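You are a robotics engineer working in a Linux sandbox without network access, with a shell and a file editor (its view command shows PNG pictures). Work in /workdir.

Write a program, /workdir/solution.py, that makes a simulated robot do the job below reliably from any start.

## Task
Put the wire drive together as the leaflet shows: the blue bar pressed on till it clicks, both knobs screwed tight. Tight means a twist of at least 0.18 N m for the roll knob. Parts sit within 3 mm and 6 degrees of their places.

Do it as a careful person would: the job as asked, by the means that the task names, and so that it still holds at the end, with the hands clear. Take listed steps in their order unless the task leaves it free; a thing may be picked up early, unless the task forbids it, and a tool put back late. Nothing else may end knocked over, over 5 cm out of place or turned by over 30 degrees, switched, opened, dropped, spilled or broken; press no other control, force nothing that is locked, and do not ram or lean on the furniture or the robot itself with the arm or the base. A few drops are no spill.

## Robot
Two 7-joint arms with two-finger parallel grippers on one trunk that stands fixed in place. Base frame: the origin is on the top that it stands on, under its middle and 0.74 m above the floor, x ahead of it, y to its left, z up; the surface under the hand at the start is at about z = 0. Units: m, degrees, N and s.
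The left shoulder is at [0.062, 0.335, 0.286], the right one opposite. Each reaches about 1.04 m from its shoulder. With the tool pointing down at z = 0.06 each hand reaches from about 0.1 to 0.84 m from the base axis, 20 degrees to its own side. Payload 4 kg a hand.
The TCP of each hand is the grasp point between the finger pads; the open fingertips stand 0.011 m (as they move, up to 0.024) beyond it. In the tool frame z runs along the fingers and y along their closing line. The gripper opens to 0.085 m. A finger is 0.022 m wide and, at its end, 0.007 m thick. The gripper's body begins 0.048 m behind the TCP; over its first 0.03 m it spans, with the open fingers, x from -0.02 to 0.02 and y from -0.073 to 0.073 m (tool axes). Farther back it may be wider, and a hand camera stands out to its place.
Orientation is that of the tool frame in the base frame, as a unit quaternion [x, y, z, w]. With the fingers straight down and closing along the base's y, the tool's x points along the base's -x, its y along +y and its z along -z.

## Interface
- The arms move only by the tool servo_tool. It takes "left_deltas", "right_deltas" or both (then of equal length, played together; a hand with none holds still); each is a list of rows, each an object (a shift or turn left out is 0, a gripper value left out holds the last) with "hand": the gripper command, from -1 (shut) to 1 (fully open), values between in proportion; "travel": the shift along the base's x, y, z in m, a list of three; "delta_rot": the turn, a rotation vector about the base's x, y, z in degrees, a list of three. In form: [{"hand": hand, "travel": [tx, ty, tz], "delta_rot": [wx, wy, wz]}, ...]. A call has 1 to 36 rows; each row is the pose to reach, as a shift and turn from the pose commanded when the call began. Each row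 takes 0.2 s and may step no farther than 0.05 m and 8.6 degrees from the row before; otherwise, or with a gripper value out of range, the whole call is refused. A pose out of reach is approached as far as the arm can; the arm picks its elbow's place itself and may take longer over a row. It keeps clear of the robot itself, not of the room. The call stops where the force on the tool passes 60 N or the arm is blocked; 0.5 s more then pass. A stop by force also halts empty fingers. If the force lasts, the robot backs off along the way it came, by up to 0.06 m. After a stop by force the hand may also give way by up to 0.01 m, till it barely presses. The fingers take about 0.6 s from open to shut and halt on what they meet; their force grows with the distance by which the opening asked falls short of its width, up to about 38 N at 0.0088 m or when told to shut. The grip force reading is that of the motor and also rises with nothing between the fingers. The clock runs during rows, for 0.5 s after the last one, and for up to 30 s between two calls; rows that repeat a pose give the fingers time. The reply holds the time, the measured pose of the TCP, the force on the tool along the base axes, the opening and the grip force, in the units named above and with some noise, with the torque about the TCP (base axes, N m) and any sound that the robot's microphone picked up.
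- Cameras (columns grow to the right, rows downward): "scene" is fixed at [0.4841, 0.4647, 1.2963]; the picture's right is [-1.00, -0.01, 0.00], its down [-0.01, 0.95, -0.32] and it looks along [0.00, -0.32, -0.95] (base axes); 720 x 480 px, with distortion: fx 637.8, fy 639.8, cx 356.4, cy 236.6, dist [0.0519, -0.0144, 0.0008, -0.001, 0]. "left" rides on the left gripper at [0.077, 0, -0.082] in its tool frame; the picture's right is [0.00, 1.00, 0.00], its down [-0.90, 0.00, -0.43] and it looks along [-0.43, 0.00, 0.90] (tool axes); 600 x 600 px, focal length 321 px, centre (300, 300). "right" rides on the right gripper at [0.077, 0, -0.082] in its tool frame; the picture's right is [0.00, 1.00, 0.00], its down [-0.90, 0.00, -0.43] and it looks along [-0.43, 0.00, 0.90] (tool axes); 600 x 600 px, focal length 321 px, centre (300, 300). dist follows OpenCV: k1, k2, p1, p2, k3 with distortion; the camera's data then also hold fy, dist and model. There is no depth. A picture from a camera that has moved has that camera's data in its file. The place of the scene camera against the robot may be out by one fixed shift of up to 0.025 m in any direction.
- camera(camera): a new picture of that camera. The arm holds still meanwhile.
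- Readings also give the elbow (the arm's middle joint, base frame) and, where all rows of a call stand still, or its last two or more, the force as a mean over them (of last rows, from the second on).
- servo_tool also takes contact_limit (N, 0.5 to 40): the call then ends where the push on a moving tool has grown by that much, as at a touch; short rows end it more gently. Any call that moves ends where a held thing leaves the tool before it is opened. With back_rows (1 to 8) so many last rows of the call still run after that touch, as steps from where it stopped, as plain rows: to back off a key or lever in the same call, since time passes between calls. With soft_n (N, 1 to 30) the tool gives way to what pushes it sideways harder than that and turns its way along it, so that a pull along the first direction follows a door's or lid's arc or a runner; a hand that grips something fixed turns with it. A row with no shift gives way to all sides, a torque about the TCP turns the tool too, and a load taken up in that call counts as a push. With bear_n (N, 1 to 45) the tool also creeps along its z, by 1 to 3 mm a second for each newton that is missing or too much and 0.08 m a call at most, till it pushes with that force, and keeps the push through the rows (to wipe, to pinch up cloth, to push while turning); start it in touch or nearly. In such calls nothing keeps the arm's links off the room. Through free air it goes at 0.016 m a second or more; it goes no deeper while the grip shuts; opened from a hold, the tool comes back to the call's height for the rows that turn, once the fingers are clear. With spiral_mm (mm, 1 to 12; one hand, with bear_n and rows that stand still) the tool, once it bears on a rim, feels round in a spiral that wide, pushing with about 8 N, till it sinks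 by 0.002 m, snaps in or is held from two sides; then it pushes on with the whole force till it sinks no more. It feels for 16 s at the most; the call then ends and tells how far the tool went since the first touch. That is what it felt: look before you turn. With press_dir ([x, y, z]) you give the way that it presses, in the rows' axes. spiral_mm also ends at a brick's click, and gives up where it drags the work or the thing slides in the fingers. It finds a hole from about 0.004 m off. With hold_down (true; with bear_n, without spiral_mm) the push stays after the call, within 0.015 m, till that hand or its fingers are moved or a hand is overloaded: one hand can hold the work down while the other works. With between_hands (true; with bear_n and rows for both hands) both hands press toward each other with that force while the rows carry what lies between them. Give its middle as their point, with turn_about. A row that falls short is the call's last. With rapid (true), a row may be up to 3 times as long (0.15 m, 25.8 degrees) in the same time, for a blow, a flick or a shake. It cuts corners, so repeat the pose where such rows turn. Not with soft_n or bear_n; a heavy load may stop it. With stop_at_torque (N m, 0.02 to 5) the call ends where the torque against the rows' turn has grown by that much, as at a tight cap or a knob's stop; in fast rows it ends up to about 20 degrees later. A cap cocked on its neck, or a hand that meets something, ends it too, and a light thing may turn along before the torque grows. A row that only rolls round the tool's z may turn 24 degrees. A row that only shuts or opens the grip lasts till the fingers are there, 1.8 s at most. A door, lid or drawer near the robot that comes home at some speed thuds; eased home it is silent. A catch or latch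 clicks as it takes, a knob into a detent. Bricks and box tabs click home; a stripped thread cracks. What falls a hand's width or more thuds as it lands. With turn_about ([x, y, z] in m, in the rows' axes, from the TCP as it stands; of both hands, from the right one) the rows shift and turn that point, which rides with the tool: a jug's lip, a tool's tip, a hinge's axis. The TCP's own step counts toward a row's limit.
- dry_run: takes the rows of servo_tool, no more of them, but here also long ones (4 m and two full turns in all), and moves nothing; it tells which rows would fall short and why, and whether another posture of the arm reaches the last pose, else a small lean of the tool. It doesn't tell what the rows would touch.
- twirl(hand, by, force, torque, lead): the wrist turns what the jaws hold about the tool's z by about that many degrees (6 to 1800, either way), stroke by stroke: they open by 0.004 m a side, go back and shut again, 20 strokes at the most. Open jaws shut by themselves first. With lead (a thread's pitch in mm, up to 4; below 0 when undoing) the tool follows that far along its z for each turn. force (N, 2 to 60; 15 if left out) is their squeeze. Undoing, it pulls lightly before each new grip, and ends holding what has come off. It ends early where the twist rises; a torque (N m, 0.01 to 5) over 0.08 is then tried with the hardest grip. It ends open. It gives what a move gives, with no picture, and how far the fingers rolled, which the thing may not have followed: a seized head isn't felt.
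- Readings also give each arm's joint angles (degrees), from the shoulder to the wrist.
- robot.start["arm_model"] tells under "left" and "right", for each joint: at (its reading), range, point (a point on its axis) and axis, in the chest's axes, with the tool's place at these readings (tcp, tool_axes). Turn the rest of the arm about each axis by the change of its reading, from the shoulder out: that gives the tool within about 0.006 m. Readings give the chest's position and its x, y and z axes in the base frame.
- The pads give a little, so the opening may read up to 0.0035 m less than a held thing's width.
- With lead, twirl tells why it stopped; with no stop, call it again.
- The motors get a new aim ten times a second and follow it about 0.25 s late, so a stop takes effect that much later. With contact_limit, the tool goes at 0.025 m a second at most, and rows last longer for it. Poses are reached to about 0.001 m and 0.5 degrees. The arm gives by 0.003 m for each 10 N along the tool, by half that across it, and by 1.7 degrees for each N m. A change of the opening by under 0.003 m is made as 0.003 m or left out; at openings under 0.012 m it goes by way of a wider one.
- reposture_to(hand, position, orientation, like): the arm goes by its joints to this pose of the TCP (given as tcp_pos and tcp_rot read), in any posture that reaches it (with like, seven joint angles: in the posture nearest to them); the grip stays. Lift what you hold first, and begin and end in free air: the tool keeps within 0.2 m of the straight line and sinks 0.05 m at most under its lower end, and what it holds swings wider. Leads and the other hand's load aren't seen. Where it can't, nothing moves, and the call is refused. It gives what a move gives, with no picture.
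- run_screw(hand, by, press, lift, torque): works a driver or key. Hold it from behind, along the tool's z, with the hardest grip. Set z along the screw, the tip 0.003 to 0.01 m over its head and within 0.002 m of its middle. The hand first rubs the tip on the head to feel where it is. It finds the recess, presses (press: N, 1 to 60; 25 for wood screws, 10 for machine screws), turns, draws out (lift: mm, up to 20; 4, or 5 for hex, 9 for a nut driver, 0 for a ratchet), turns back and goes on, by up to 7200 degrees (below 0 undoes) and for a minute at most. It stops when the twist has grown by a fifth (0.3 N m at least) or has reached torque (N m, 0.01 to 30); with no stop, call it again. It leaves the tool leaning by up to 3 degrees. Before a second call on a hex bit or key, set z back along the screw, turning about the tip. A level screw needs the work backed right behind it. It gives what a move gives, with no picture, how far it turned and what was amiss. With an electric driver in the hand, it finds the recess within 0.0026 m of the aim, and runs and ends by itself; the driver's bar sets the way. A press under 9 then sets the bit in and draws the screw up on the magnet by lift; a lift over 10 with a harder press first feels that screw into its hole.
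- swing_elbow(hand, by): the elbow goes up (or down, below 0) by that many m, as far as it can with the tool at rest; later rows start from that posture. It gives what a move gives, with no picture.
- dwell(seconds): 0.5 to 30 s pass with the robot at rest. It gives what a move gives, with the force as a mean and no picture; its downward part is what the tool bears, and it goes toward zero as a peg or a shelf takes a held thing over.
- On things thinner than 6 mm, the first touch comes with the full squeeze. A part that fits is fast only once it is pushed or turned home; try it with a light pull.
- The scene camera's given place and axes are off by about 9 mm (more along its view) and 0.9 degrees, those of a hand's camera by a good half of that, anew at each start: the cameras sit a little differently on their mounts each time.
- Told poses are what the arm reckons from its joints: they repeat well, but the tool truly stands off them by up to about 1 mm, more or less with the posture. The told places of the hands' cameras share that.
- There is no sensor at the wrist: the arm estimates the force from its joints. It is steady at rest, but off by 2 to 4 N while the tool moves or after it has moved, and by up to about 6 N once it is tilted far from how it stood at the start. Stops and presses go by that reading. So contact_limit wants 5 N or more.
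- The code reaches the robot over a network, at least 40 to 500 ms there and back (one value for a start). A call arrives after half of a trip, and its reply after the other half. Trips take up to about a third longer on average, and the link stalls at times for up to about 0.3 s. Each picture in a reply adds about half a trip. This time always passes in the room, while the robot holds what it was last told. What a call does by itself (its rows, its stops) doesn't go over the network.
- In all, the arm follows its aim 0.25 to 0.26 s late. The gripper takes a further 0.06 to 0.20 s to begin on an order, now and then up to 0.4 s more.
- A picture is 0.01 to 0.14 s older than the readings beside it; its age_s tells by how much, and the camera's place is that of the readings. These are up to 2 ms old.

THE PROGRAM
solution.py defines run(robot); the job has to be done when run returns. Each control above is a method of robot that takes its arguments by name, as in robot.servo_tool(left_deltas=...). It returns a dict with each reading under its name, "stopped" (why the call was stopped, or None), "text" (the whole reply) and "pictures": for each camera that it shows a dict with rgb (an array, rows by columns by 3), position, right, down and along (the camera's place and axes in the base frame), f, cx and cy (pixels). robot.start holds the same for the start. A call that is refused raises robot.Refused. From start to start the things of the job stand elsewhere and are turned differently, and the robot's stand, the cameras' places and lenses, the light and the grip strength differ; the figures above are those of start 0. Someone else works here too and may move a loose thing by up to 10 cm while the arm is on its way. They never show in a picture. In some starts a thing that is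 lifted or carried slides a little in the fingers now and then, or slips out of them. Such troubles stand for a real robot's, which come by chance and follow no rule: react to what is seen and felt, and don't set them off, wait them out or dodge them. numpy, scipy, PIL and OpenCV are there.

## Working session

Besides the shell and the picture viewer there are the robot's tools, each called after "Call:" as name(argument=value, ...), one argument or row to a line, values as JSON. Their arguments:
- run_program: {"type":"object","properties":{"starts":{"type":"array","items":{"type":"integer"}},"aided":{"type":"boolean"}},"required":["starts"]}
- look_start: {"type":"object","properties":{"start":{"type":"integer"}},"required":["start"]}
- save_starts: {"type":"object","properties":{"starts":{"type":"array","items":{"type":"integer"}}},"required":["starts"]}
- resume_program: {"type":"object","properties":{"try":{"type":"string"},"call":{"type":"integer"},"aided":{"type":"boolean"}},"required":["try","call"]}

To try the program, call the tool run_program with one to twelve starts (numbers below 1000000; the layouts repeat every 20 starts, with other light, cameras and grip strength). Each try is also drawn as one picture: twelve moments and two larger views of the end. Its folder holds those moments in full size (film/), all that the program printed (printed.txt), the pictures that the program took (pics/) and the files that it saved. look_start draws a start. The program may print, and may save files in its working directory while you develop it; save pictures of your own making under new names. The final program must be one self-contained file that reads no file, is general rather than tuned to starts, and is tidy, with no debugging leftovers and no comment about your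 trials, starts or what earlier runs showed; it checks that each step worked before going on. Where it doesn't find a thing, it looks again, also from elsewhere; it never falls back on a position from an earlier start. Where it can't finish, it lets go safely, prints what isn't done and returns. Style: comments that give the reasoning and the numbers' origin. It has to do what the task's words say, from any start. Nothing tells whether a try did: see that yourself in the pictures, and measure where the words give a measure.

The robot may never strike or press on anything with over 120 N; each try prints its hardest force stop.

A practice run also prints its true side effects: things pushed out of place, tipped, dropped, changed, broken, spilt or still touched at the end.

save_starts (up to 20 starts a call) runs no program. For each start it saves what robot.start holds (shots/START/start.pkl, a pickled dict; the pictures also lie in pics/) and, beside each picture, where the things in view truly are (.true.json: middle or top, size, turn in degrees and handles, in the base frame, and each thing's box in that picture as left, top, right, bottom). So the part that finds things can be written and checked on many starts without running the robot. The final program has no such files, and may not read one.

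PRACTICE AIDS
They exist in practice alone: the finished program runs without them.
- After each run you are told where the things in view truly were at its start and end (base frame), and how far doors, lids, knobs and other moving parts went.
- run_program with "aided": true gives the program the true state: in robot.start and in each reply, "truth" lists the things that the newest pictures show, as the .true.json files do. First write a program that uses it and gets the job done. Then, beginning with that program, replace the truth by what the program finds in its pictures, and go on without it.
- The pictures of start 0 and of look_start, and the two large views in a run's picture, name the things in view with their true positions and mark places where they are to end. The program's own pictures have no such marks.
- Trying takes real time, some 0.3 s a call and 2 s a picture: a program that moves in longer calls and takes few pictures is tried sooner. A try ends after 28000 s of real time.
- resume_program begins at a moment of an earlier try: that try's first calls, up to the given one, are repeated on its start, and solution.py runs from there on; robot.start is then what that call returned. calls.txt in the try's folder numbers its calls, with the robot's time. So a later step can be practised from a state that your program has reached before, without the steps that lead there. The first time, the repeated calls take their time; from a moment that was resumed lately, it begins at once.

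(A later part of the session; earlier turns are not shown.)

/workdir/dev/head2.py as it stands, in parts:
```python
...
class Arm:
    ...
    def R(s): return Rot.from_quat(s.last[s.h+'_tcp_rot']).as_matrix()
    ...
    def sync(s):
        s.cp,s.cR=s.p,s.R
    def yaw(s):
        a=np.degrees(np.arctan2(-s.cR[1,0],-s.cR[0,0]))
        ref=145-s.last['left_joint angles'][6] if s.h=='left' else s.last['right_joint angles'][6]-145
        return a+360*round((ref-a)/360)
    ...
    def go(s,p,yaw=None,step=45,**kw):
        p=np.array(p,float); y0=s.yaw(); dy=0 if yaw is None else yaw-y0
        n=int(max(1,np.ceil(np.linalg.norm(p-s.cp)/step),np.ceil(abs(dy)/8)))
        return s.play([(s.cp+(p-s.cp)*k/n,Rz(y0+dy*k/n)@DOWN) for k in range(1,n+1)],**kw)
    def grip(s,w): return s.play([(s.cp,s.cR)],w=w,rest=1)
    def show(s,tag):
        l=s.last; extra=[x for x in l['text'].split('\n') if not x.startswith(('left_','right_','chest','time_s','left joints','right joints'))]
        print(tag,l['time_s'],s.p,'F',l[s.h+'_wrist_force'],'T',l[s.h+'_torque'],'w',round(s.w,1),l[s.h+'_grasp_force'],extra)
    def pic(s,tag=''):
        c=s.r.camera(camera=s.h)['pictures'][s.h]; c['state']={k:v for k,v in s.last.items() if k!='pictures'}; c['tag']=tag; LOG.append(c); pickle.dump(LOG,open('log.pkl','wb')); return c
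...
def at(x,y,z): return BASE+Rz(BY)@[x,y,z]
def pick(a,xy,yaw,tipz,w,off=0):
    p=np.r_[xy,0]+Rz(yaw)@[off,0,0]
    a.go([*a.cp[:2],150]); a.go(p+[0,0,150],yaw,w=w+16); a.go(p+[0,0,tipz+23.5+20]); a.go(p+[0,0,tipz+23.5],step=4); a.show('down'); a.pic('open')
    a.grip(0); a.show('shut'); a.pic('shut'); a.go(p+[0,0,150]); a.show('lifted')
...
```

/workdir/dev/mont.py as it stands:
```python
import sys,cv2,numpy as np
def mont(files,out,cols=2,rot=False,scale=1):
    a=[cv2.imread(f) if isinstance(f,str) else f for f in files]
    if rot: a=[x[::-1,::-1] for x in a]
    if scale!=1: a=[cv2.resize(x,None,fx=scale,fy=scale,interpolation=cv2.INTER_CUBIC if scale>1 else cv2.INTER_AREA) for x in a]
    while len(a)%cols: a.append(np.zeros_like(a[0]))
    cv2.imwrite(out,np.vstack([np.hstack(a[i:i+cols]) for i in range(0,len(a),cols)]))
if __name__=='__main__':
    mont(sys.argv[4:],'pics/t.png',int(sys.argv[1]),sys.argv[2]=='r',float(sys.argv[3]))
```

Call:
run_program(
  starts=[0],
)

```text
start 0: the program ran to its end; ended at 175 s after 112 calls; force stops 0; side effects: none; picture: runs/009_start0/film.png
truly, at the start (base frame, m): drive roll middle [0.586, -0.111, 0.006], turned 59.0 degrees; pressure roll middle [0.393, 0.044, 0.006], turned -6.0 degrees; drive roll middle [0.267, 0.137, 0.006], turned 83.0 degrees; pressure roll middle [0.36, 0.1, 0.006], turned -108.0 degrees; wire guide middle [0.643, -0.129, 0.013], turned -128.0 degrees; roll knob middle [0.705, -0.105, 0.016], turned -89.0 degrees; roll knob middle [0.291, 0.031, 0.016], turned -168.0 degrees; keeper bar middle [0.38, -0.04, 0.008], turned 81.0 degrees; leaflet middle [0.592, -0.31, 0.133], turned 173.0 degrees
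truly, at the end (base frame, m): drive roll middle [0.496, 0.019, 0.067], turned 90.0 degrees; pressure roll middle [0.397, 0.038, 0.006], turned -16.0 degrees; drive roll middle [0.564, 0.019, 0.067], turned 90.0 degrees; pressure roll middle [0.564, -0.015, 0.067], turned -107.0 degrees; wire guide middle [0.643, -0.129, 0.013], turned -128.0 degrees; roll knob middle [0.705, -0.105, 0.016], turned -89.0 degrees; roll knob middle [0.291, 0.031, 0.016], turned -168.0 degrees; keeper bar middle [0.53, -0.016, 0.082], turned 0.0 degrees; leaflet middle [0.592, -0.31, 0.133], turned 173.0 degrees
2] w 40.0 0.1 []
down 91.2 [359.9  93.8  26.7] F [0.2, 0.5, 2.3] T [-0.05, 0.18, -0.01] w 46.0 0.0 []
shut 93.3 [359.8  93.6  26.8] F [0.1, 0.5, 2.2] T [-0.07, 0.17, 0.0] w 29.3 37.6 []
lifted 95.3 [360.   93.6 150.2] F [-0.2, 0.8, -1.0] T [-0.05, 0.13, -0.06] w 29.3 37.4 []
hover 100.9 [563.2 -22.2 109.4] F [-0.2, 0.3, 0.8] T [0.16, 0.12, 0.06] w 29.3 38.2 []
  err [-0.2 -0.5  0.4]
in 104.8 [563.6 -21.9  87.7] F [-0.1, 0.5, 4.8] T [0.17, 0.15, 0.01] w 29.3 37.6 []
  bottom z 61.2
open 106.5 [563.7 -21.9  85.6] F [0.6, 0.2, 1.4] T [0.15, 0.22, -0.02] w 34.3 0.1 []
down 120.0 [392.8  47.7  26.8] F [0.6, 0.8, 2.0] T [-0.04, 0.17, 0.17] w 46.4 0.0 []
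shut 121.8 [392.7  47.7  26.7] F [0.5, 0.7, 2.1] T [-0.04, 0.18, 0.17] w 29.5 38.2 []
lifted 124.2 [392.8  47.9 150.4] F [-0.1, 0.9, -1.9] T [0.07, -0.03, 0.0] w 29.5 37.6 []
hover 129.0 [495.1 -22.1 109.2] F [-0.6, -1.2, 1.5] T [0.33, 0.02, -0.1] w 0.0 30.3 []
  err [-0.3 -0.2  0.2]
in 131.1 [495.  -22.2 105.6] F [-0.6, -0.5, 2.6] T [0.27, 0.07, -0.06] w 0.0 30.8 ["stopped in row 5 (left hand): the force on the tool changed by as much as was asked; the commanded pose now lies on the row's line, as far along as the tool got"]
  bottom z 79.1
open 132.9 [495.1 -22.2 105.4] F [0.0, -0.8, 1.3] T [0.27, 0.04, -0.02] w 34.0 0.1 []
down 145.0 [379.6 -40.3  31.3] F [-0.5, 0.6, 1.7] T [0.02, 0.02, 0.07] w 30.7 0.1 []
shut 146.7 [379.6 -40.4  31.4] F [-0.6, 0.6, 1.7] T [0.03, 0.02, 0.07] w 16.1 37.8 []
lifted 148.8 [379.5 -40.1 150. ] F [0.9, -0.3, -1.5] T [0.2, 0.16, -0.02] w 16.1 37.5 []
hover 155.4 [529.4 -16.2 113.8] F [0.7, -0.4, 1.6] T [0.05, 0.17, -0.06] w 16.1 37.4 []
  err [ 0.   0.6 -0.2]
in 157.5 [529.6 -16.4 107.8] F [0.4, -0.1, 1.2] T [0.1, 0.21, 0.04] w 16.1 37.8 []
  bottom z 76.30000000000001
open 159.3 [529.7 -16.4 107.9] F [0.3, 0.0, 1.3] T [0.1, 0.19, 0.04] w 19.9 0.0 []
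touch 166.7 [529.9 -16.4 114.9] F [0.2, 0.4, 2.8] T [0.04, 0.18, 0.0] w 0.0 28.2 ["stopped in row 9 (left hand): the force on the tool changed by as much as was asked; the commanded pose now lies on the row's line, as far along as the tool got"]
press 10 168.5 [529.9 -16.4 114.6] F [-2.1, 1.8, 10.4] T [0.07, 0.24, 0.0] w 0.0 28.1 []
press 15 170.2 [530.  -16.5 114.4] F [-3.5, 2.7, 15.2] T [0.11, 0.29, -0.01] w 0.0 27.8 []
press 20 171.9 [530.  -16.6 114.3] F [-5.1, 3.8, 20.0] T [0.12, 0.31, -0.03] w 0.0 27.3 []
press 30 173.6 [529.8 -16.4 113.3] F [-7.9, 5.9, 30.3] T [0.2, 0.4, 0.01] w 0.0 27.9 ['heard: snap']
short [  0.1  -0.1 -17.1]
```

```bash
cd /workdir; cat runs/009*/printed.txt
```

```text
short [-20.1  16.5  -0.3]
short [-11.4   8.2  40.6]
short [-7.9  6.  33.1]
down 16.6 [ 634.7 -123.5   70.6] F [-0.8, 0.6, 0.7] T [-0.07, 0.08, 0.04] w 28.1 0.1 ['left hand out of reach, approached as far as the arm can: row 8 (row 8: joint 4 at its end (1 is at the shoulder); short by 0.005 m and 0.0 degrees)']
shut 18.5 [ 634.8 -123.4   71.1] F [-0.8, 0.5, 0.7] T [-0.06, 0.08, 0.04] w 0.0 30.5 []
short [ -8.3   6.9 -69.3]
lifted 20.6 [ 634.3 -122.6   80.7] F [0.1, 1.2, -0.4] T [-0.06, 0.15, -0.06] w 0.0 29.8 ['left hand out of reach, approached as far as the arm can: row 1 (row 1: joint 4 at its end (1 is at the shoulder); short by 0.03 m and 1.0 degrees)']
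hover 26.6 [529.1  -1.2 101. ] F [0.5, -0.3, 1.1] T [0.16, 0.09, 0.01] w 0.0 30.4 []
  err [-0.2  0.1 -0.5]
in 28.8 [529.7  -0.9  93.6] F [-0.1, -0.1, 1.5] T [0.24, 0.02, 0.02] w 0.0 30.1 []
  bottom z 56.10000000000001
open 30.8 [529.6  -0.9  93.7] F [-0.1, -0.2, 1.5] T [0.25, 0.02, 0.02] w 16.1 0.0 []
down 41.5 [267.  140.3  26.5] F [0.1, 0.4, 2.5] T [0.11, 0.27, 0.09] w 52.0 0.0 []
shut 43.4 [267.  140.2  26.5] F [0.2, 0.2, 2.6] T [0.11, 0.29, 0.07] w 36.0 37.7 []
lifted 45.5 [266.9 140.8 150. ] F [-0.1, -0.2, -1.1] T [0.17, 0.2, 0.08] w 36.0 37.3 []
hover 51.4 [562.8  21.5 109.6] F [0.5, 0.8, 1.5] T [0.22, 0.17, 0.08] w 36.0 37.7 []
  err [-0.4 -0.3  0.6]
in 55.3 [563.8  21.2  87.4] F [-0.8, 0.2, 3.8] T [0.16, 0.13, -0.01] w 36.0 38.0 []
  bottom z 60.900000000000006
open 57.0 [563.3  21.7  85.6] F [0.1, -0.3, 0.2] T [0.18, 0.04, 0.13] w 40.0 0.1 []
down 66.5 [ 587.7 -108.3   26.3] F [0.3, -1.5, 2.0] T [0.33, 0.12, -0.04] w 52.0 0.0 []
shut 68.3 [ 587.8 -108.3   26.5] F [0.3, -1.5, 1.8] T [0.35, 0.16, -0.05] w 36.0 37.4 []
lifted 70.3 [ 587.3 -108.1  150.6] F [0.1, 0.9, -1.3] T [-0.07, 0.19, 0.03] w 36.0 37.4 []
hover 75.6 [495.   21.3 109.2] F [-0.4, -0.2, -0.2] T [0.22, 0.02, 0.11] w 36.0 38.1 []
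  err [-0.2 -0.3  0.2]
in 79.5 [495.5  21.7  87.5] F [-0.9, 0.4, 4.0] T [0.13, 0.12, 0.0] w 36.0 38.1 []
  bottom z 61.0
open 81.7 [495.5  21.8  87.5] F [0.2, -0.1, 0.4] T [0.18, 0.12, 0.02] w 40.0 0.1 []
down 91.2 [359.9  93.8  26.7] F [0.2, 0.5, 2.3] T [-0.05, 0.18, -0.01] w 46.0 0.0 []
shut 93.3 [359.8  93.6  26.8] F [0.1, 0.5, 2.2] T [-0.07, 0.17, 0.0] w 29.3 37.6 []
lifted 95.3 [360.   93.6 150.2] F [-0.2, 0.8, -1.0] T [-0.05, 0.13, -0.06] w 29.3 37.4 []
hover 100.9 [563.2 -22.2 109.4] F [-0.2, 0.3, 0.8] T [0.16, 0.12, 0.06] w 29.3 38.2 []
  err [-0.2 -0.5  0.4]
in 104.8 [563.6 -21.9  87.7] F [-0.1, 0.5, 4.8] T [0.17, 0.15, 0.01] w 29.3 37.6 []
  bottom z 61.2
open 106.5 [563.7 -21.9  85.6] F [0.6, 0.2, 1.4] T [0.15, 0.22, -0.02] w 34.3 0.1 []
down 120.0 [392.8  47.7  26.8] F [0.6, 0.8, 2.0] T [-0.04, 0.17, 0.17] w 46.4 0.0 []
shut 121.8 [392.7  47.7  26.7] F [0.5, 0.7, 2.1] T [-0.04, 0.18, 0.17] w 29.5 38.2 []
lifted 124.2 [392.8  47.9 150.4] F [-0.1, 0.9, -1.9] T [0.07, -0.03, 0.0] w 29.5 37.6 []
hover 129.0 [495.1 -22.1 109.2] F [-0.6, -1.2, 1.5] T [0.33, 0.02, -0.1] w 0.0 30.3 []
  err [-0.3 -0.2  0.2]
in 131.1 [495.  -22.2 105.6] F [-0.6, -0.5, 2.6] T [0.27, 0.07, -0.06] w 0.0 30.8 ["stopped in row 5 (left hand): the force on the tool changed by as much as was asked; the commanded pose now lies on the row's line, as far along as the tool got"]
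  bottom z 79.1
open 132.9 [495.1 -22.2 105.4] F [0.0, -0.8, 1.3] T [0.27, 0.04, -0.02] w 34.0 0.1 []
down 145.0 [379.6 -40.3  31.3] F [-0.5, 0.6, 1.7] T [0.02, 0.02, 0.07] w 30.7 0.1 []
shut 146.7 [379.6 -40.4  31.4] F [-0.6, 0.6, 1.7] T [0.03, 0.02, 0.07] w 16.1 37.8 []
lifted 148.8 [379.5 -40.1 150. ] F [0.9, -0.3, -1.5] T [0.2, 0.16, -0.02] w 16.1 37.5 []
hover 155.4 [529.4 -16.2 113.8] F [0.7, -0.4, 1.6] T [0.05, 0.17, -0.06] w 16.1 37.4 []
  err [ 0.   0.6 -0.2]
in 157.5 [529.6 -16.4 107.8] F [0.4, -0.1, 1.2] T [0.1, 0.21, 0.04] w 16.1 37.8 []
  bottom z 76.30000000000001
open 159.3 [529.7 -16.4 107.9] F [0.3, 0.0, 1.3] T [0.1, 0.19, 0.04] w 19.9 0.0 []
touch 166.7 [529.9 -16.4 114.9] F [0.2, 0.4, 2.8] T [0.04, 0.18, 0.0] w 0.0 28.2 ["stopped in row 9 (left hand): the force on the tool changed by as much as was asked; the commanded pose now lies on the row's line, as far along as the tool got"]
press 10 168.5 [529.9 -16.4 114.6] F [-2.1, 1.8, 10.4] T [0.07, 0.24, 0.0] w 0.0 28.1 []
press 15 170.2 [530.  -16.5 114.4] F [-3.5, 2.7, 15.2] T [0.11, 0.29, -0.01] w 0.0 27.8 []
press 20 171.9 [530.  -16.6 114.3] F [-5.1, 3.8, 20.0] T [0.12, 0.31, -0.03] w 0.0 27.3 []
press 30 173.6 [529.8 -16.4 113.3] F [-7.9, 5.9, 30.3] T [0.2, 0.4, 0.01] w 0.0 27.9 ['heard: snap']
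short [  0.1  -0.1 -17.1]
```

```bash
cd /workdir; grep -n "" runs/009_start0/calls.txt | sed -n 66,82p; cat > /tmp/a.py <<'E'
import sys; sys.path.insert(0,'dev')
from fit0 import *
L=pickle.load(open('runs/009_start0/log.pkl','rb'))
print([(i,c['tag']) for i,c in enumerate(L)])
mont([L[i]['rgb'][::-1,::-1,::-1][130:430,150:450] for i in (6,7,13,17,27,31)],'pics/t.png',3,False,2)
E
python3 /tmp/a.py
```

```text
66:66 105.0 s camera
67:67 106.5 s servo_tool
68:68 108.8 s servo_tool
69:69 109.0 s camera
70:70 110.4 s servo_tool
71:71 116.1 s servo_tool
72:72 117.9 s servo_tool
73:73 120.0 s servo_tool
74:74 120.2 s camera
75:75 121.8 s servo_tool
76:76 122.3 s camera
77:77 124.2 s servo_tool
78:78 125.4 s servo_tool
79:79 127.1 s servo_tool
80:80 129.0 s servo_tool
81:81 129.2 s camera
82:82 131.1 s servo_tool
[(0, 'open'), (1, 'shut'), (2, 'hover'), (3, 'in'), (4, 'after'), (5, 'open'), (6, 'shut'), (7, 'hover'), (8, 'in'), (9, 'after'), (10, 'open'), (11, 'shut'), (12, 'hover'), (13, 'in'), (14, 'after'), (15, 'open'), (16, 'shut'), (17, 'hover'), (18, 'in'), (19, 'after'), (20, 'open'), (21, 'shut'), (22, 'hover'), (23, 'in'), (24, 'after'), (25, 'open'), (26, 'shut'), (27, 'hover'), (28, 'in'), (29, 'after'), (30, 'pressed')]Traceback (most recent call last):
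  File "/tmp/a.py", line 5, in <module>
    mont([L[i]['rgb'][::-1,::-1,::-1][130:430,150:450] for i in (6,7,13,17,27,31)],'pics/t.png',3,False,2)
          ~^^^
IndexError: list index out of range
```

View /workdir/pics/t.png

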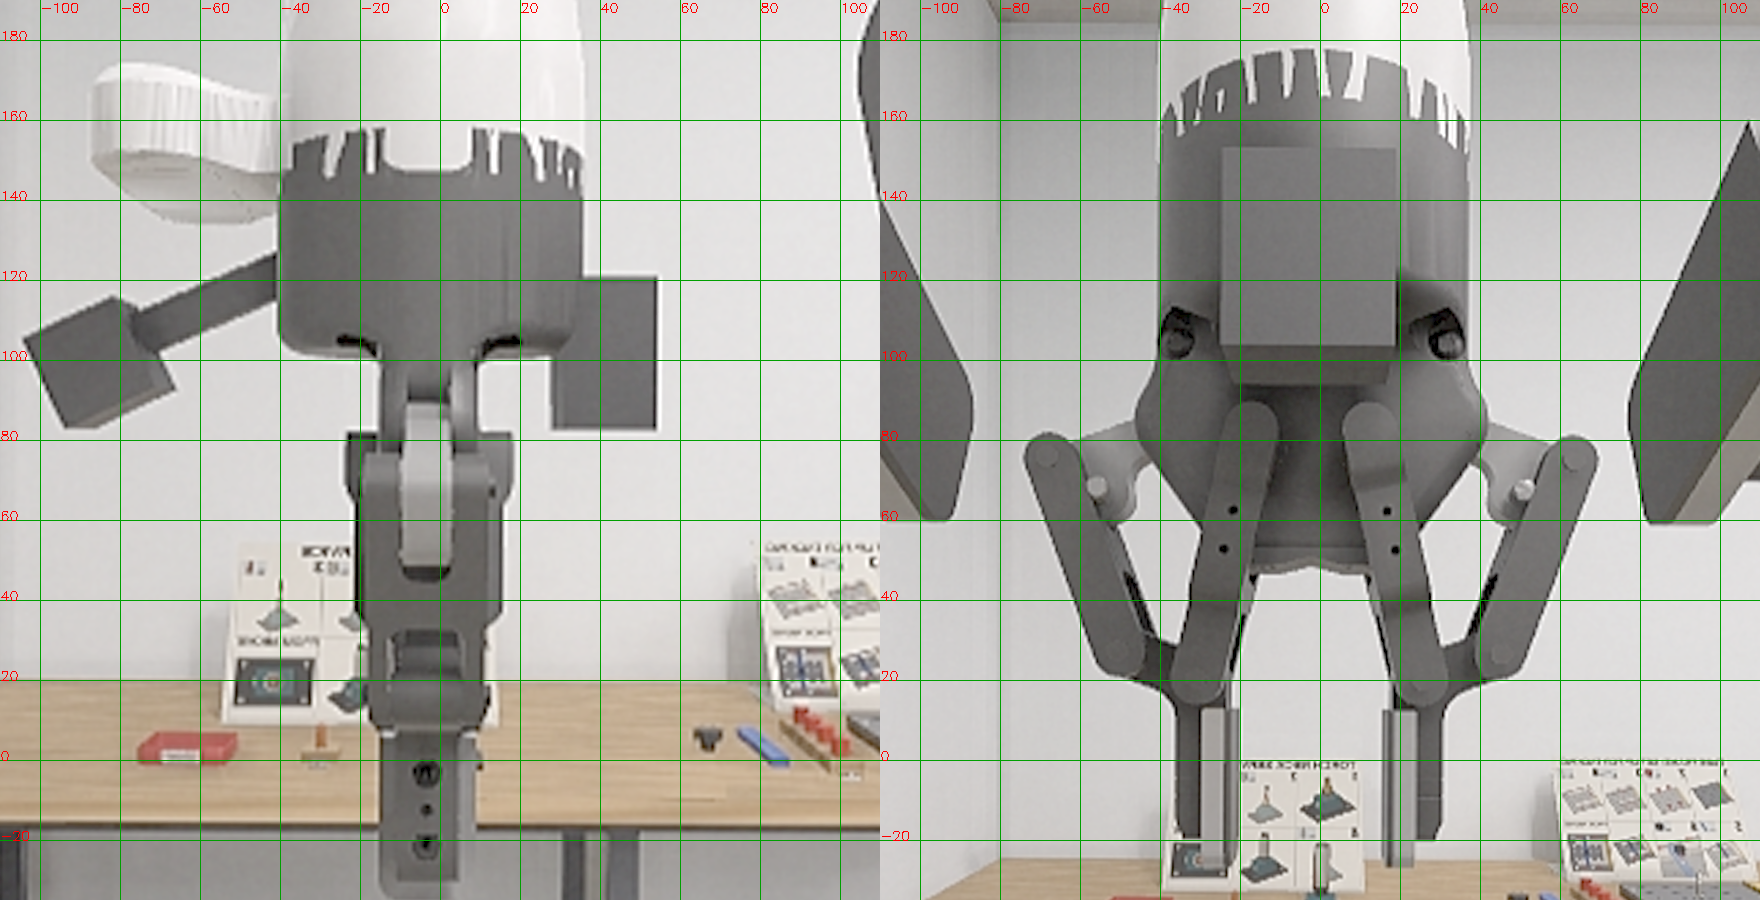

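```bash
cd /workdir; sed -i 's/(6,7,13,17,27,31)/(6,7,13,17,21,27)/' /tmp/a.py; python3 /tmp/a.py >/dev/null
```

```text
(no output)
```

View /workdir/pics/t.png

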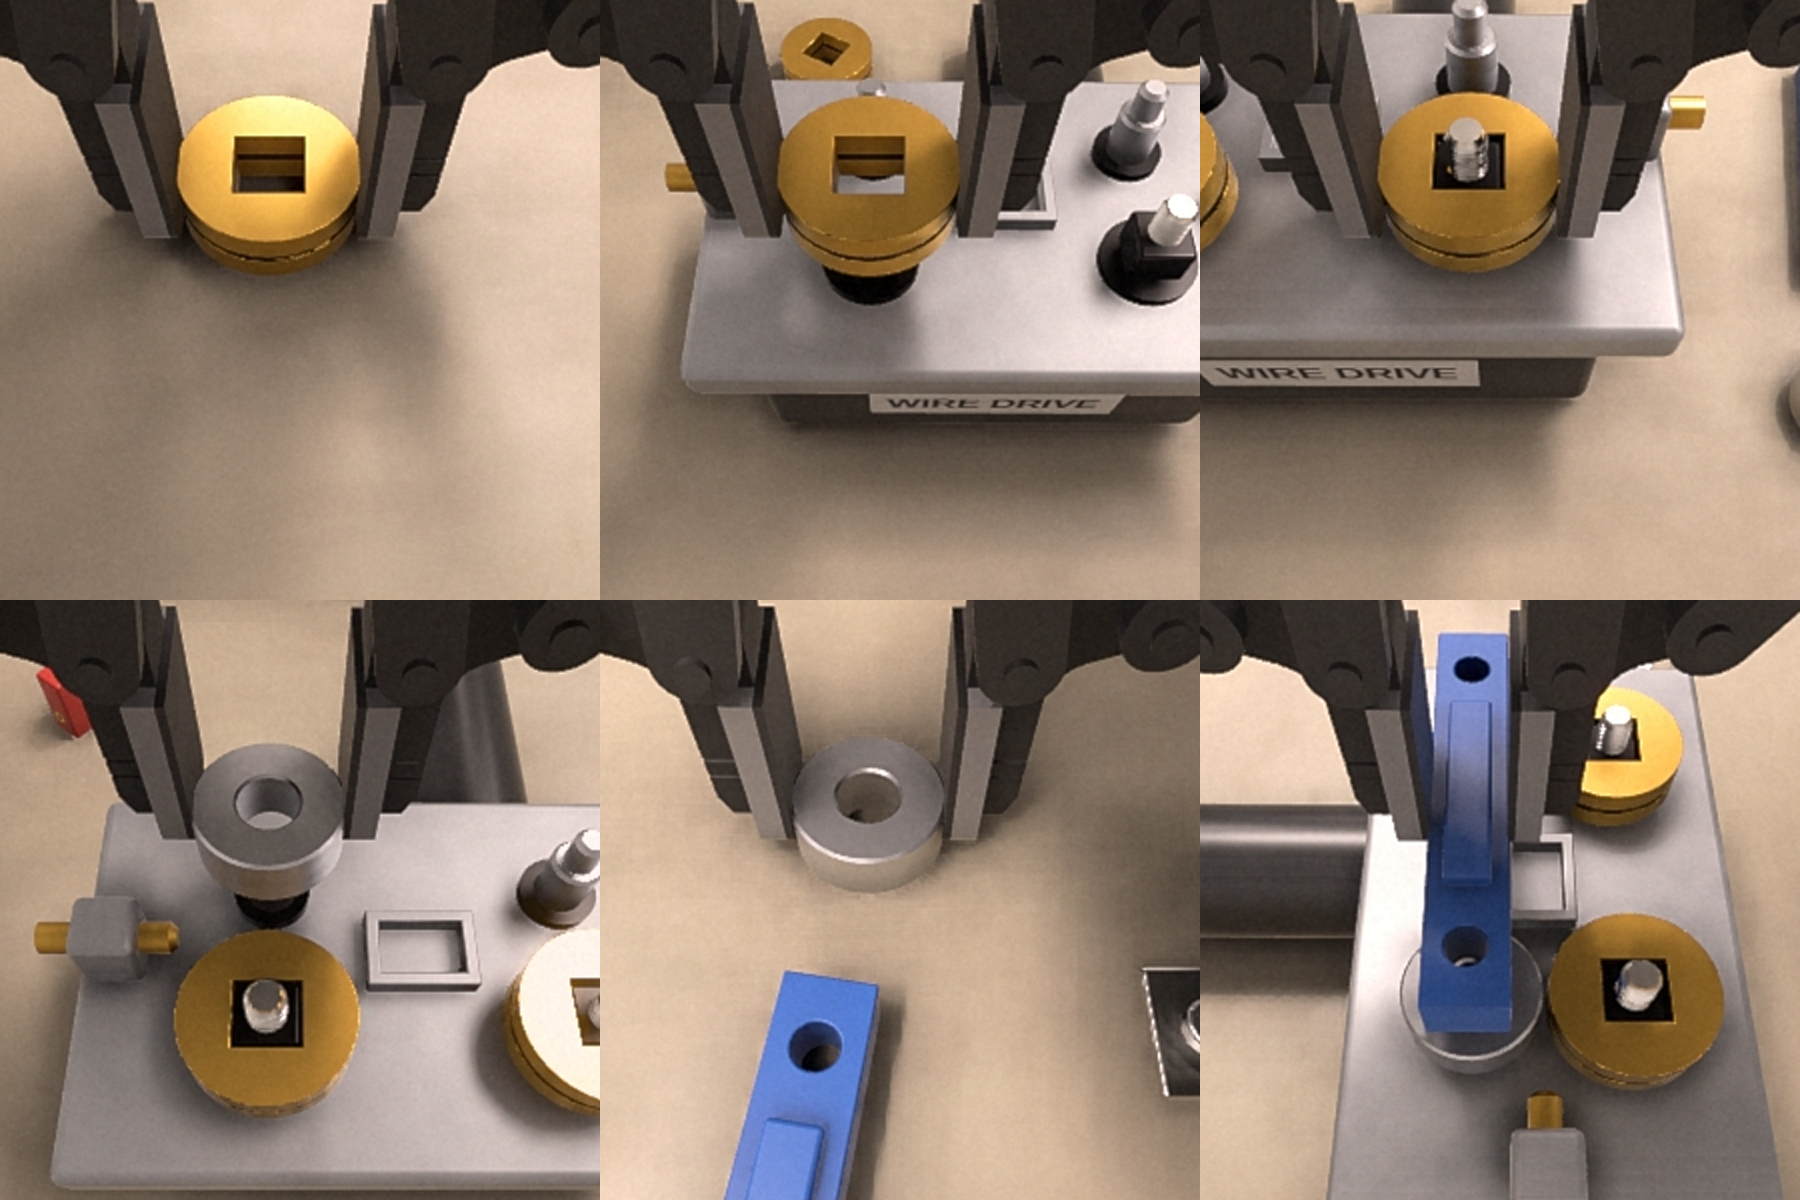

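```bash
cd /workdir; cat dev/head2.py > solution.py; cat >> solution.py <<'E'
def run(robot):
    a=Arm(robot,'left'); a.show('start')
    a.last=robot.dwell(seconds=0.5); a.sync()
    a.go(at(0,-15.5,160),w=50)
    pick(a,(290.4,30.1),180,20,27)
    p=at(34,19,0); dz=np.array([0,0,1.]); h=20+23.5
    a.go(p+dz*170,180); a.go(p+dz*(80.5+h+10)); a.go(p+dz*(80.5+h+2),step=2); a.show('hover'); a.pic('hover')
    a.go(p+dz*(70+h),step=2,contact_limit=6); a.show('touch'); print(a.p[2]-h); a.pic('touch')
    for k in range(8):
        a.last=robot.twirl(hand='left',by=360,lead=1.25,force=15,torque=0.25); a.sync(); a.show('twirl'); print(a.p[2]-h,a.last['left_joint angles'], [k for k in a.last if not k.startswith(('left_','right_'))]); a.pic('tw')
    a.grip(40); a.go(a.cp+dz*40); a.pic('end')
E
```

```text
(no output)
```

Call:
resume_program(
  try="runs/009_start0",
  call=111,
)

```text
start 0: the program ran to its end; ended at 417 s after 35 calls; force stops 0; side effects: none; picture: runs/010_start0/film.png
truly, at the start (base frame, m): drive roll middle [0.586, -0.111, 0.006], turned 59.0 degrees; pressure roll middle [0.393, 0.044, 0.006], turned -6.0 degrees; drive roll middle [0.267, 0.137, 0.006], turned 83.0 degrees; pressure roll middle [0.36, 0.1, 0.006], turned -108.0 degrees; wire guide middle [0.643, -0.129, 0.013], turned -128.0 degrees; roll knob middle [0.705, -0.105, 0.016], turned -89.0 degrees; roll knob middle [0.291, 0.031, 0.016], turned -168.0 degrees; keeper bar middle [0.38, -0.04, 0.008], turned 81.0 degrees; leaflet middle [0.592, -0.31, 0.133], turned 173.0 degrees
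truly, at the end (base frame, m): drive roll middle [0.496, 0.019, 0.067], turned 90.0 degrees; pressure roll middle [0.397, 0.038, 0.006], turned -16.0 degrees; drive roll middle [0.564, 0.019, 0.067], turned 90.0 degrees; pressure roll middle [0.564, -0.015, 0.067], turned -107.0 degrees; wire guide middle [0.643, -0.129, 0.013], turned -128.0 degrees; roll knob middle [0.705, -0.105, 0.016], turned -89.0 degrees; roll knob middle [0.564, 0.019, 0.088], turned 172.0 degrees; keeper bar middle [0.53, -0.016, 0.082], turned 0.0 degrees; leaflet middle [0.592, -0.31, 0.133], turned 173.0 degrees
 was asked; the commanded pose now lies on the row's line, as far along as the tool got"]
83.90000000000002
twirl 218.8 [563.8  17.8 125.9] F [-0.1, 0.7, 0.3] T [0.09, 0.11, 0.04] w 39.1 0.0 ['fingers rolled: 360.0', 'strokes: 3']
82.4 [20.2, 49.8, -24.2, 67.7, 20.2, 66.4, 135.4] ['stopped', 'text', 'time_s', 'chest position', 'chest axes', 'fingers rolled', 'strokes', 'pictures']
twirl 250.7 [563.9  17.7 125.1] F [-0.1, 0.3, 0.7] T [0.05, 0.17, 0.1] w 39.1 0.0 ['fingers rolled: 360.0', 'strokes: 3']
81.6 [15.9, 51.9, -34.3, 67.8, 28.9, 68.2, 130.0] ['stopped', 'text', 'time_s', 'chest position', 'chest axes', 'fingers rolled', 'strokes', 'pictures']
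twirl 282.7 [563.6  18.  124.3] F [-0.4, 0.4, -0.3] T [0.01, -0.01, 0.1] w 39.1 0.0 ['fingers rolled: 360.0', 'strokes: 3']
80.8 [15.1, 52.1, -36.0, 68.6, 30.6, 67.8, 128.7] ['stopped', 'text', 'time_s', 'chest position', 'chest axes', 'fingers rolled', 'strokes', 'pictures']
twirl 315.0 [563.6  18.2 123.3] F [-1.2, -0.1, 0.7] T [0.19, -0.07, -0.09] w 39.1 0.0 ['fingers rolled: 360.0', 'strokes: 3']
79.80000000000001 [13.8, 52.2, -37.5, 69.5, 31.2, 66.8, 128.3] ['stopped', 'text', 'time_s', 'chest position', 'chest axes', 'fingers rolled', 'strokes', 'pictures']
twirl 347.0 [563.4  18.5 123.3] F [-0.8, -0.5, -0.2] T [0.11, 0.04, 0.05] w 39.1 0.1 ['fingers rolled: 360.0', 'strokes: 3']
79.80000000000001 [12.7, 52.2, -38.7, 70.3, 31.6, 66.0, 128.7] ['stopped', 'text', 'time_s', 'chest position', 'chest axes', 'fingers rolled', 'strokes', 'pictures']
twirl 380.1 [562.8  18.4 122.8] F [-0.4, 0.9, 0.0] T [-0.17, 0.13, 0.02] w 39.1 0.2 ['fingers rolled: 360.0', 'strokes: 3']
79.30000000000001 [12.6, 52.2, -39.1, 70.6, 32.2, 65.8, 128.3] ['stopped', 'text', 'time_s', 'chest position', 'chest axes', 'fingers rolled', 'strokes', 'pictures']
twirl 392.3 [562.9  18.5 122.5] F [0.5, 1.2, 0.5] T [-0.24, 0.17, -0.01] w 39.1 0.0 ['fingers rolled: 11.0', 'strokes: 2', 'stopped: the twist at the wrist rose to the torque asked for']
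79.0 [11.6, 53.0, -41.6, 70.5, 34.3, 66.6, 138.2] ['stopped', 'text', 'time_s', 'chest position', 'chest axes', 'fingers rolled', 'strokes', 'pictures']
twirl 413.5 [562.4  18.9 122.3] F [-0.5, 0.5, -0.3] T [0.09, 0.21, 0.02] w 39.1 0.1 ['fingers rolled: 1.0', 'strokes: 2', 'stopped: the twist at the wrist rose to the torque asked for']
78.80000000000001 [30.9, 45.9, -0.4, 72.0, -0.9, 60.1, -11.5] ['stopped', 'text', 'time_s', 'chest position', 'chest axes', 'fingers rolled', 'strokes', 'pictures']
```

```bash
cd /workdir; head -12 runs/010*/printed.txt; cat > /tmp/a.py <<'E'
import sys; sys.path.insert(0,'dev')
from fit0 import *
L=pickle.load(open('runs/010_start0/log.pkl','rb'))
print([(i,c['tag']) for i,c in enumerate(L)])
mont([L[i]['rgb'][::-1,::-1,::-1][100:400,150:450] for i in (1,2,3,4,11,12)],'pics/t.png',3,False,2)
E
python3 /tmp/a.py
```

```text
start 174.9 [529.5 -17.1 132.9] F [-0.6, -0.7, 0.3] T [0.21, 0.06, 0.04] w 0.0 30.6 []
down 184.6 [290.   30.3  43.6] F [-0.4, 0.4, 1.0] T [0.14, -0.04, 0.05] w 43.7 0.0 []
shut 186.2 [290.   30.1  43.7] F [-0.3, 0.4, 0.9] T [0.14, -0.02, 0.05] w 26.4 37.2 []
lifted 188.2 [290.4  30.4 150.5] F [0.1, 1.0, -1.1] T [-0.13, 0.17, 0.08] w 26.4 37.2 []
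hover 194.0 [563.1  18.3 127.4] F [-0.3, -0.1, 3.6] T [0.15, 0.15, 0.1] w 26.4 38.0 []
touch 195.7 [563.1  18.3 127.4] F [0.1, -0.6, 1.9] T [0.13, 0.13, 0.1] w 26.4 37.6 ["stopped in row 4 (left hand): the force on the tool changed by as much as was asked; the commanded pose now lies on the row's line, as far along as the tool got"]
83.90000000000002
twirl 218.8 [563.8  17.8 125.9] F [-0.1, 0.7, 0.3] T [0.09, 0.11, 0.04] w 39.1 0.0 ['fingers rolled: 360.0', 'strokes: 3']
82.4 [20.2, 49.8, -24.2, 67.7, 20.2, 66.4, 135.4] ['stopped', 'text', 'time_s', 'chest position', 'chest axes', 'fingers rolled', 'strokes', 'pictures']
twirl 250.7 [563.9  17.7 125.1] F [-0.1, 0.3, 0.7] T [0.05, 0.17, 0.1] w 39.1 0.0 ['fingers rolled: 360.0', 'strokes: 3']
81.6 [15.9, 51.9, -34.3, 67.8, 28.9, 68.2, 130.0] ['stopped', 'text', 'time_s', 'chest position', 'chest axes', 'fingers rolled', 'strokes', 'pictures']
twirl 282.7 [563.6  18.  124.3] F [-0.4, 0.4, -0.3] T [0.01, -0.01, 0.1] w 39.1 0.0 ['fingers rolled: 360.0', 'strokes: 3']
[(0, 'open'), (1, 'shut'), (2, 'hover'), (3, 'touch'), (4, 'tw'), (5, 'tw'), (6, 'tw'), (7, 'tw'), (8, 'tw'), (9, 'tw'), (10, 'tw'), (11, 'tw'), (12, 'end')]
```

View /workdir/pics/t.png

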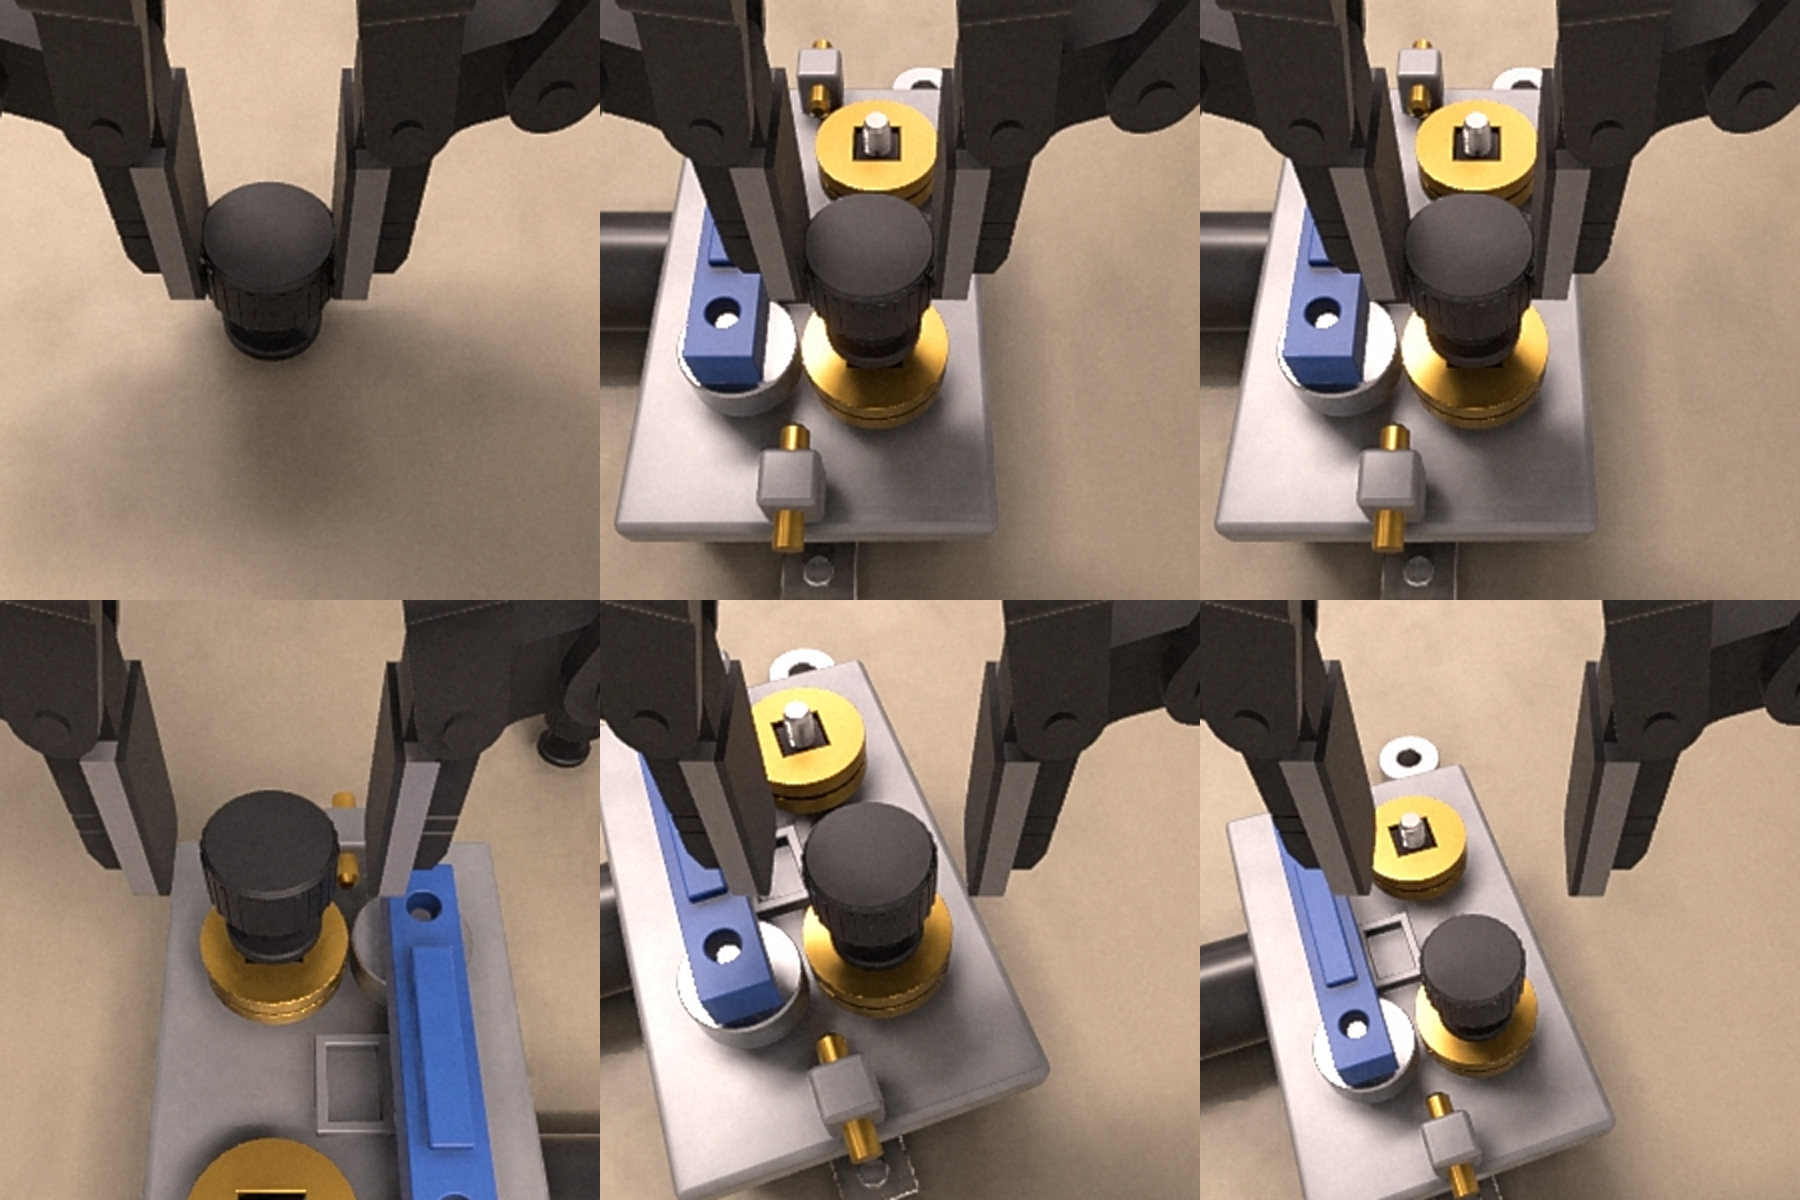

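```bash
cd /workdir; grep -n twirl runs/010_start0/calls.txt; tail -3 runs/010_start0/calls.txt; cat dev/head2.py > solution.py; cat >> solution.py <<'E'
def run(robot):
    a=Arm(robot,'left'); a.last=robot.dwell(seconds=0.5); a.sync(); a.show('start'); print(a.last['left_joint angles'],a.yaw())
    y=a.yaw()+150
    a.go(a.cp-[0,0,3],y); a.show('back'); a.grip(0); a.show('shut')
    for k in range(1,31):
        a.go(a.cp,y-3*k); print(3*k,round(float(np.degrees(np.arctan2(-a.R[1,0],-a.R[0,0]))),1),a.last['left_torque'],a.last['left_wrist_force'],[x for x in a.last['text'].split('\n') if 'heard' in x or 'stop' in x])
    a.grip(40); a.show('open')
    a.go(a.cp+[0,0,30])
E
```

```text
128:128 218.8 s twirl
130:130 250.7 s twirl
132:132 282.7 s twirl
134:134 315.0 s twirl
136:136 347.0 s twirl
138:138 380.1 s twirl
140:140 392.3 s twirl
142:142 413.5 s twirl
144 414.9 s servo_tool
145 416.3 s servo_tool
146 416.5 s camera
```

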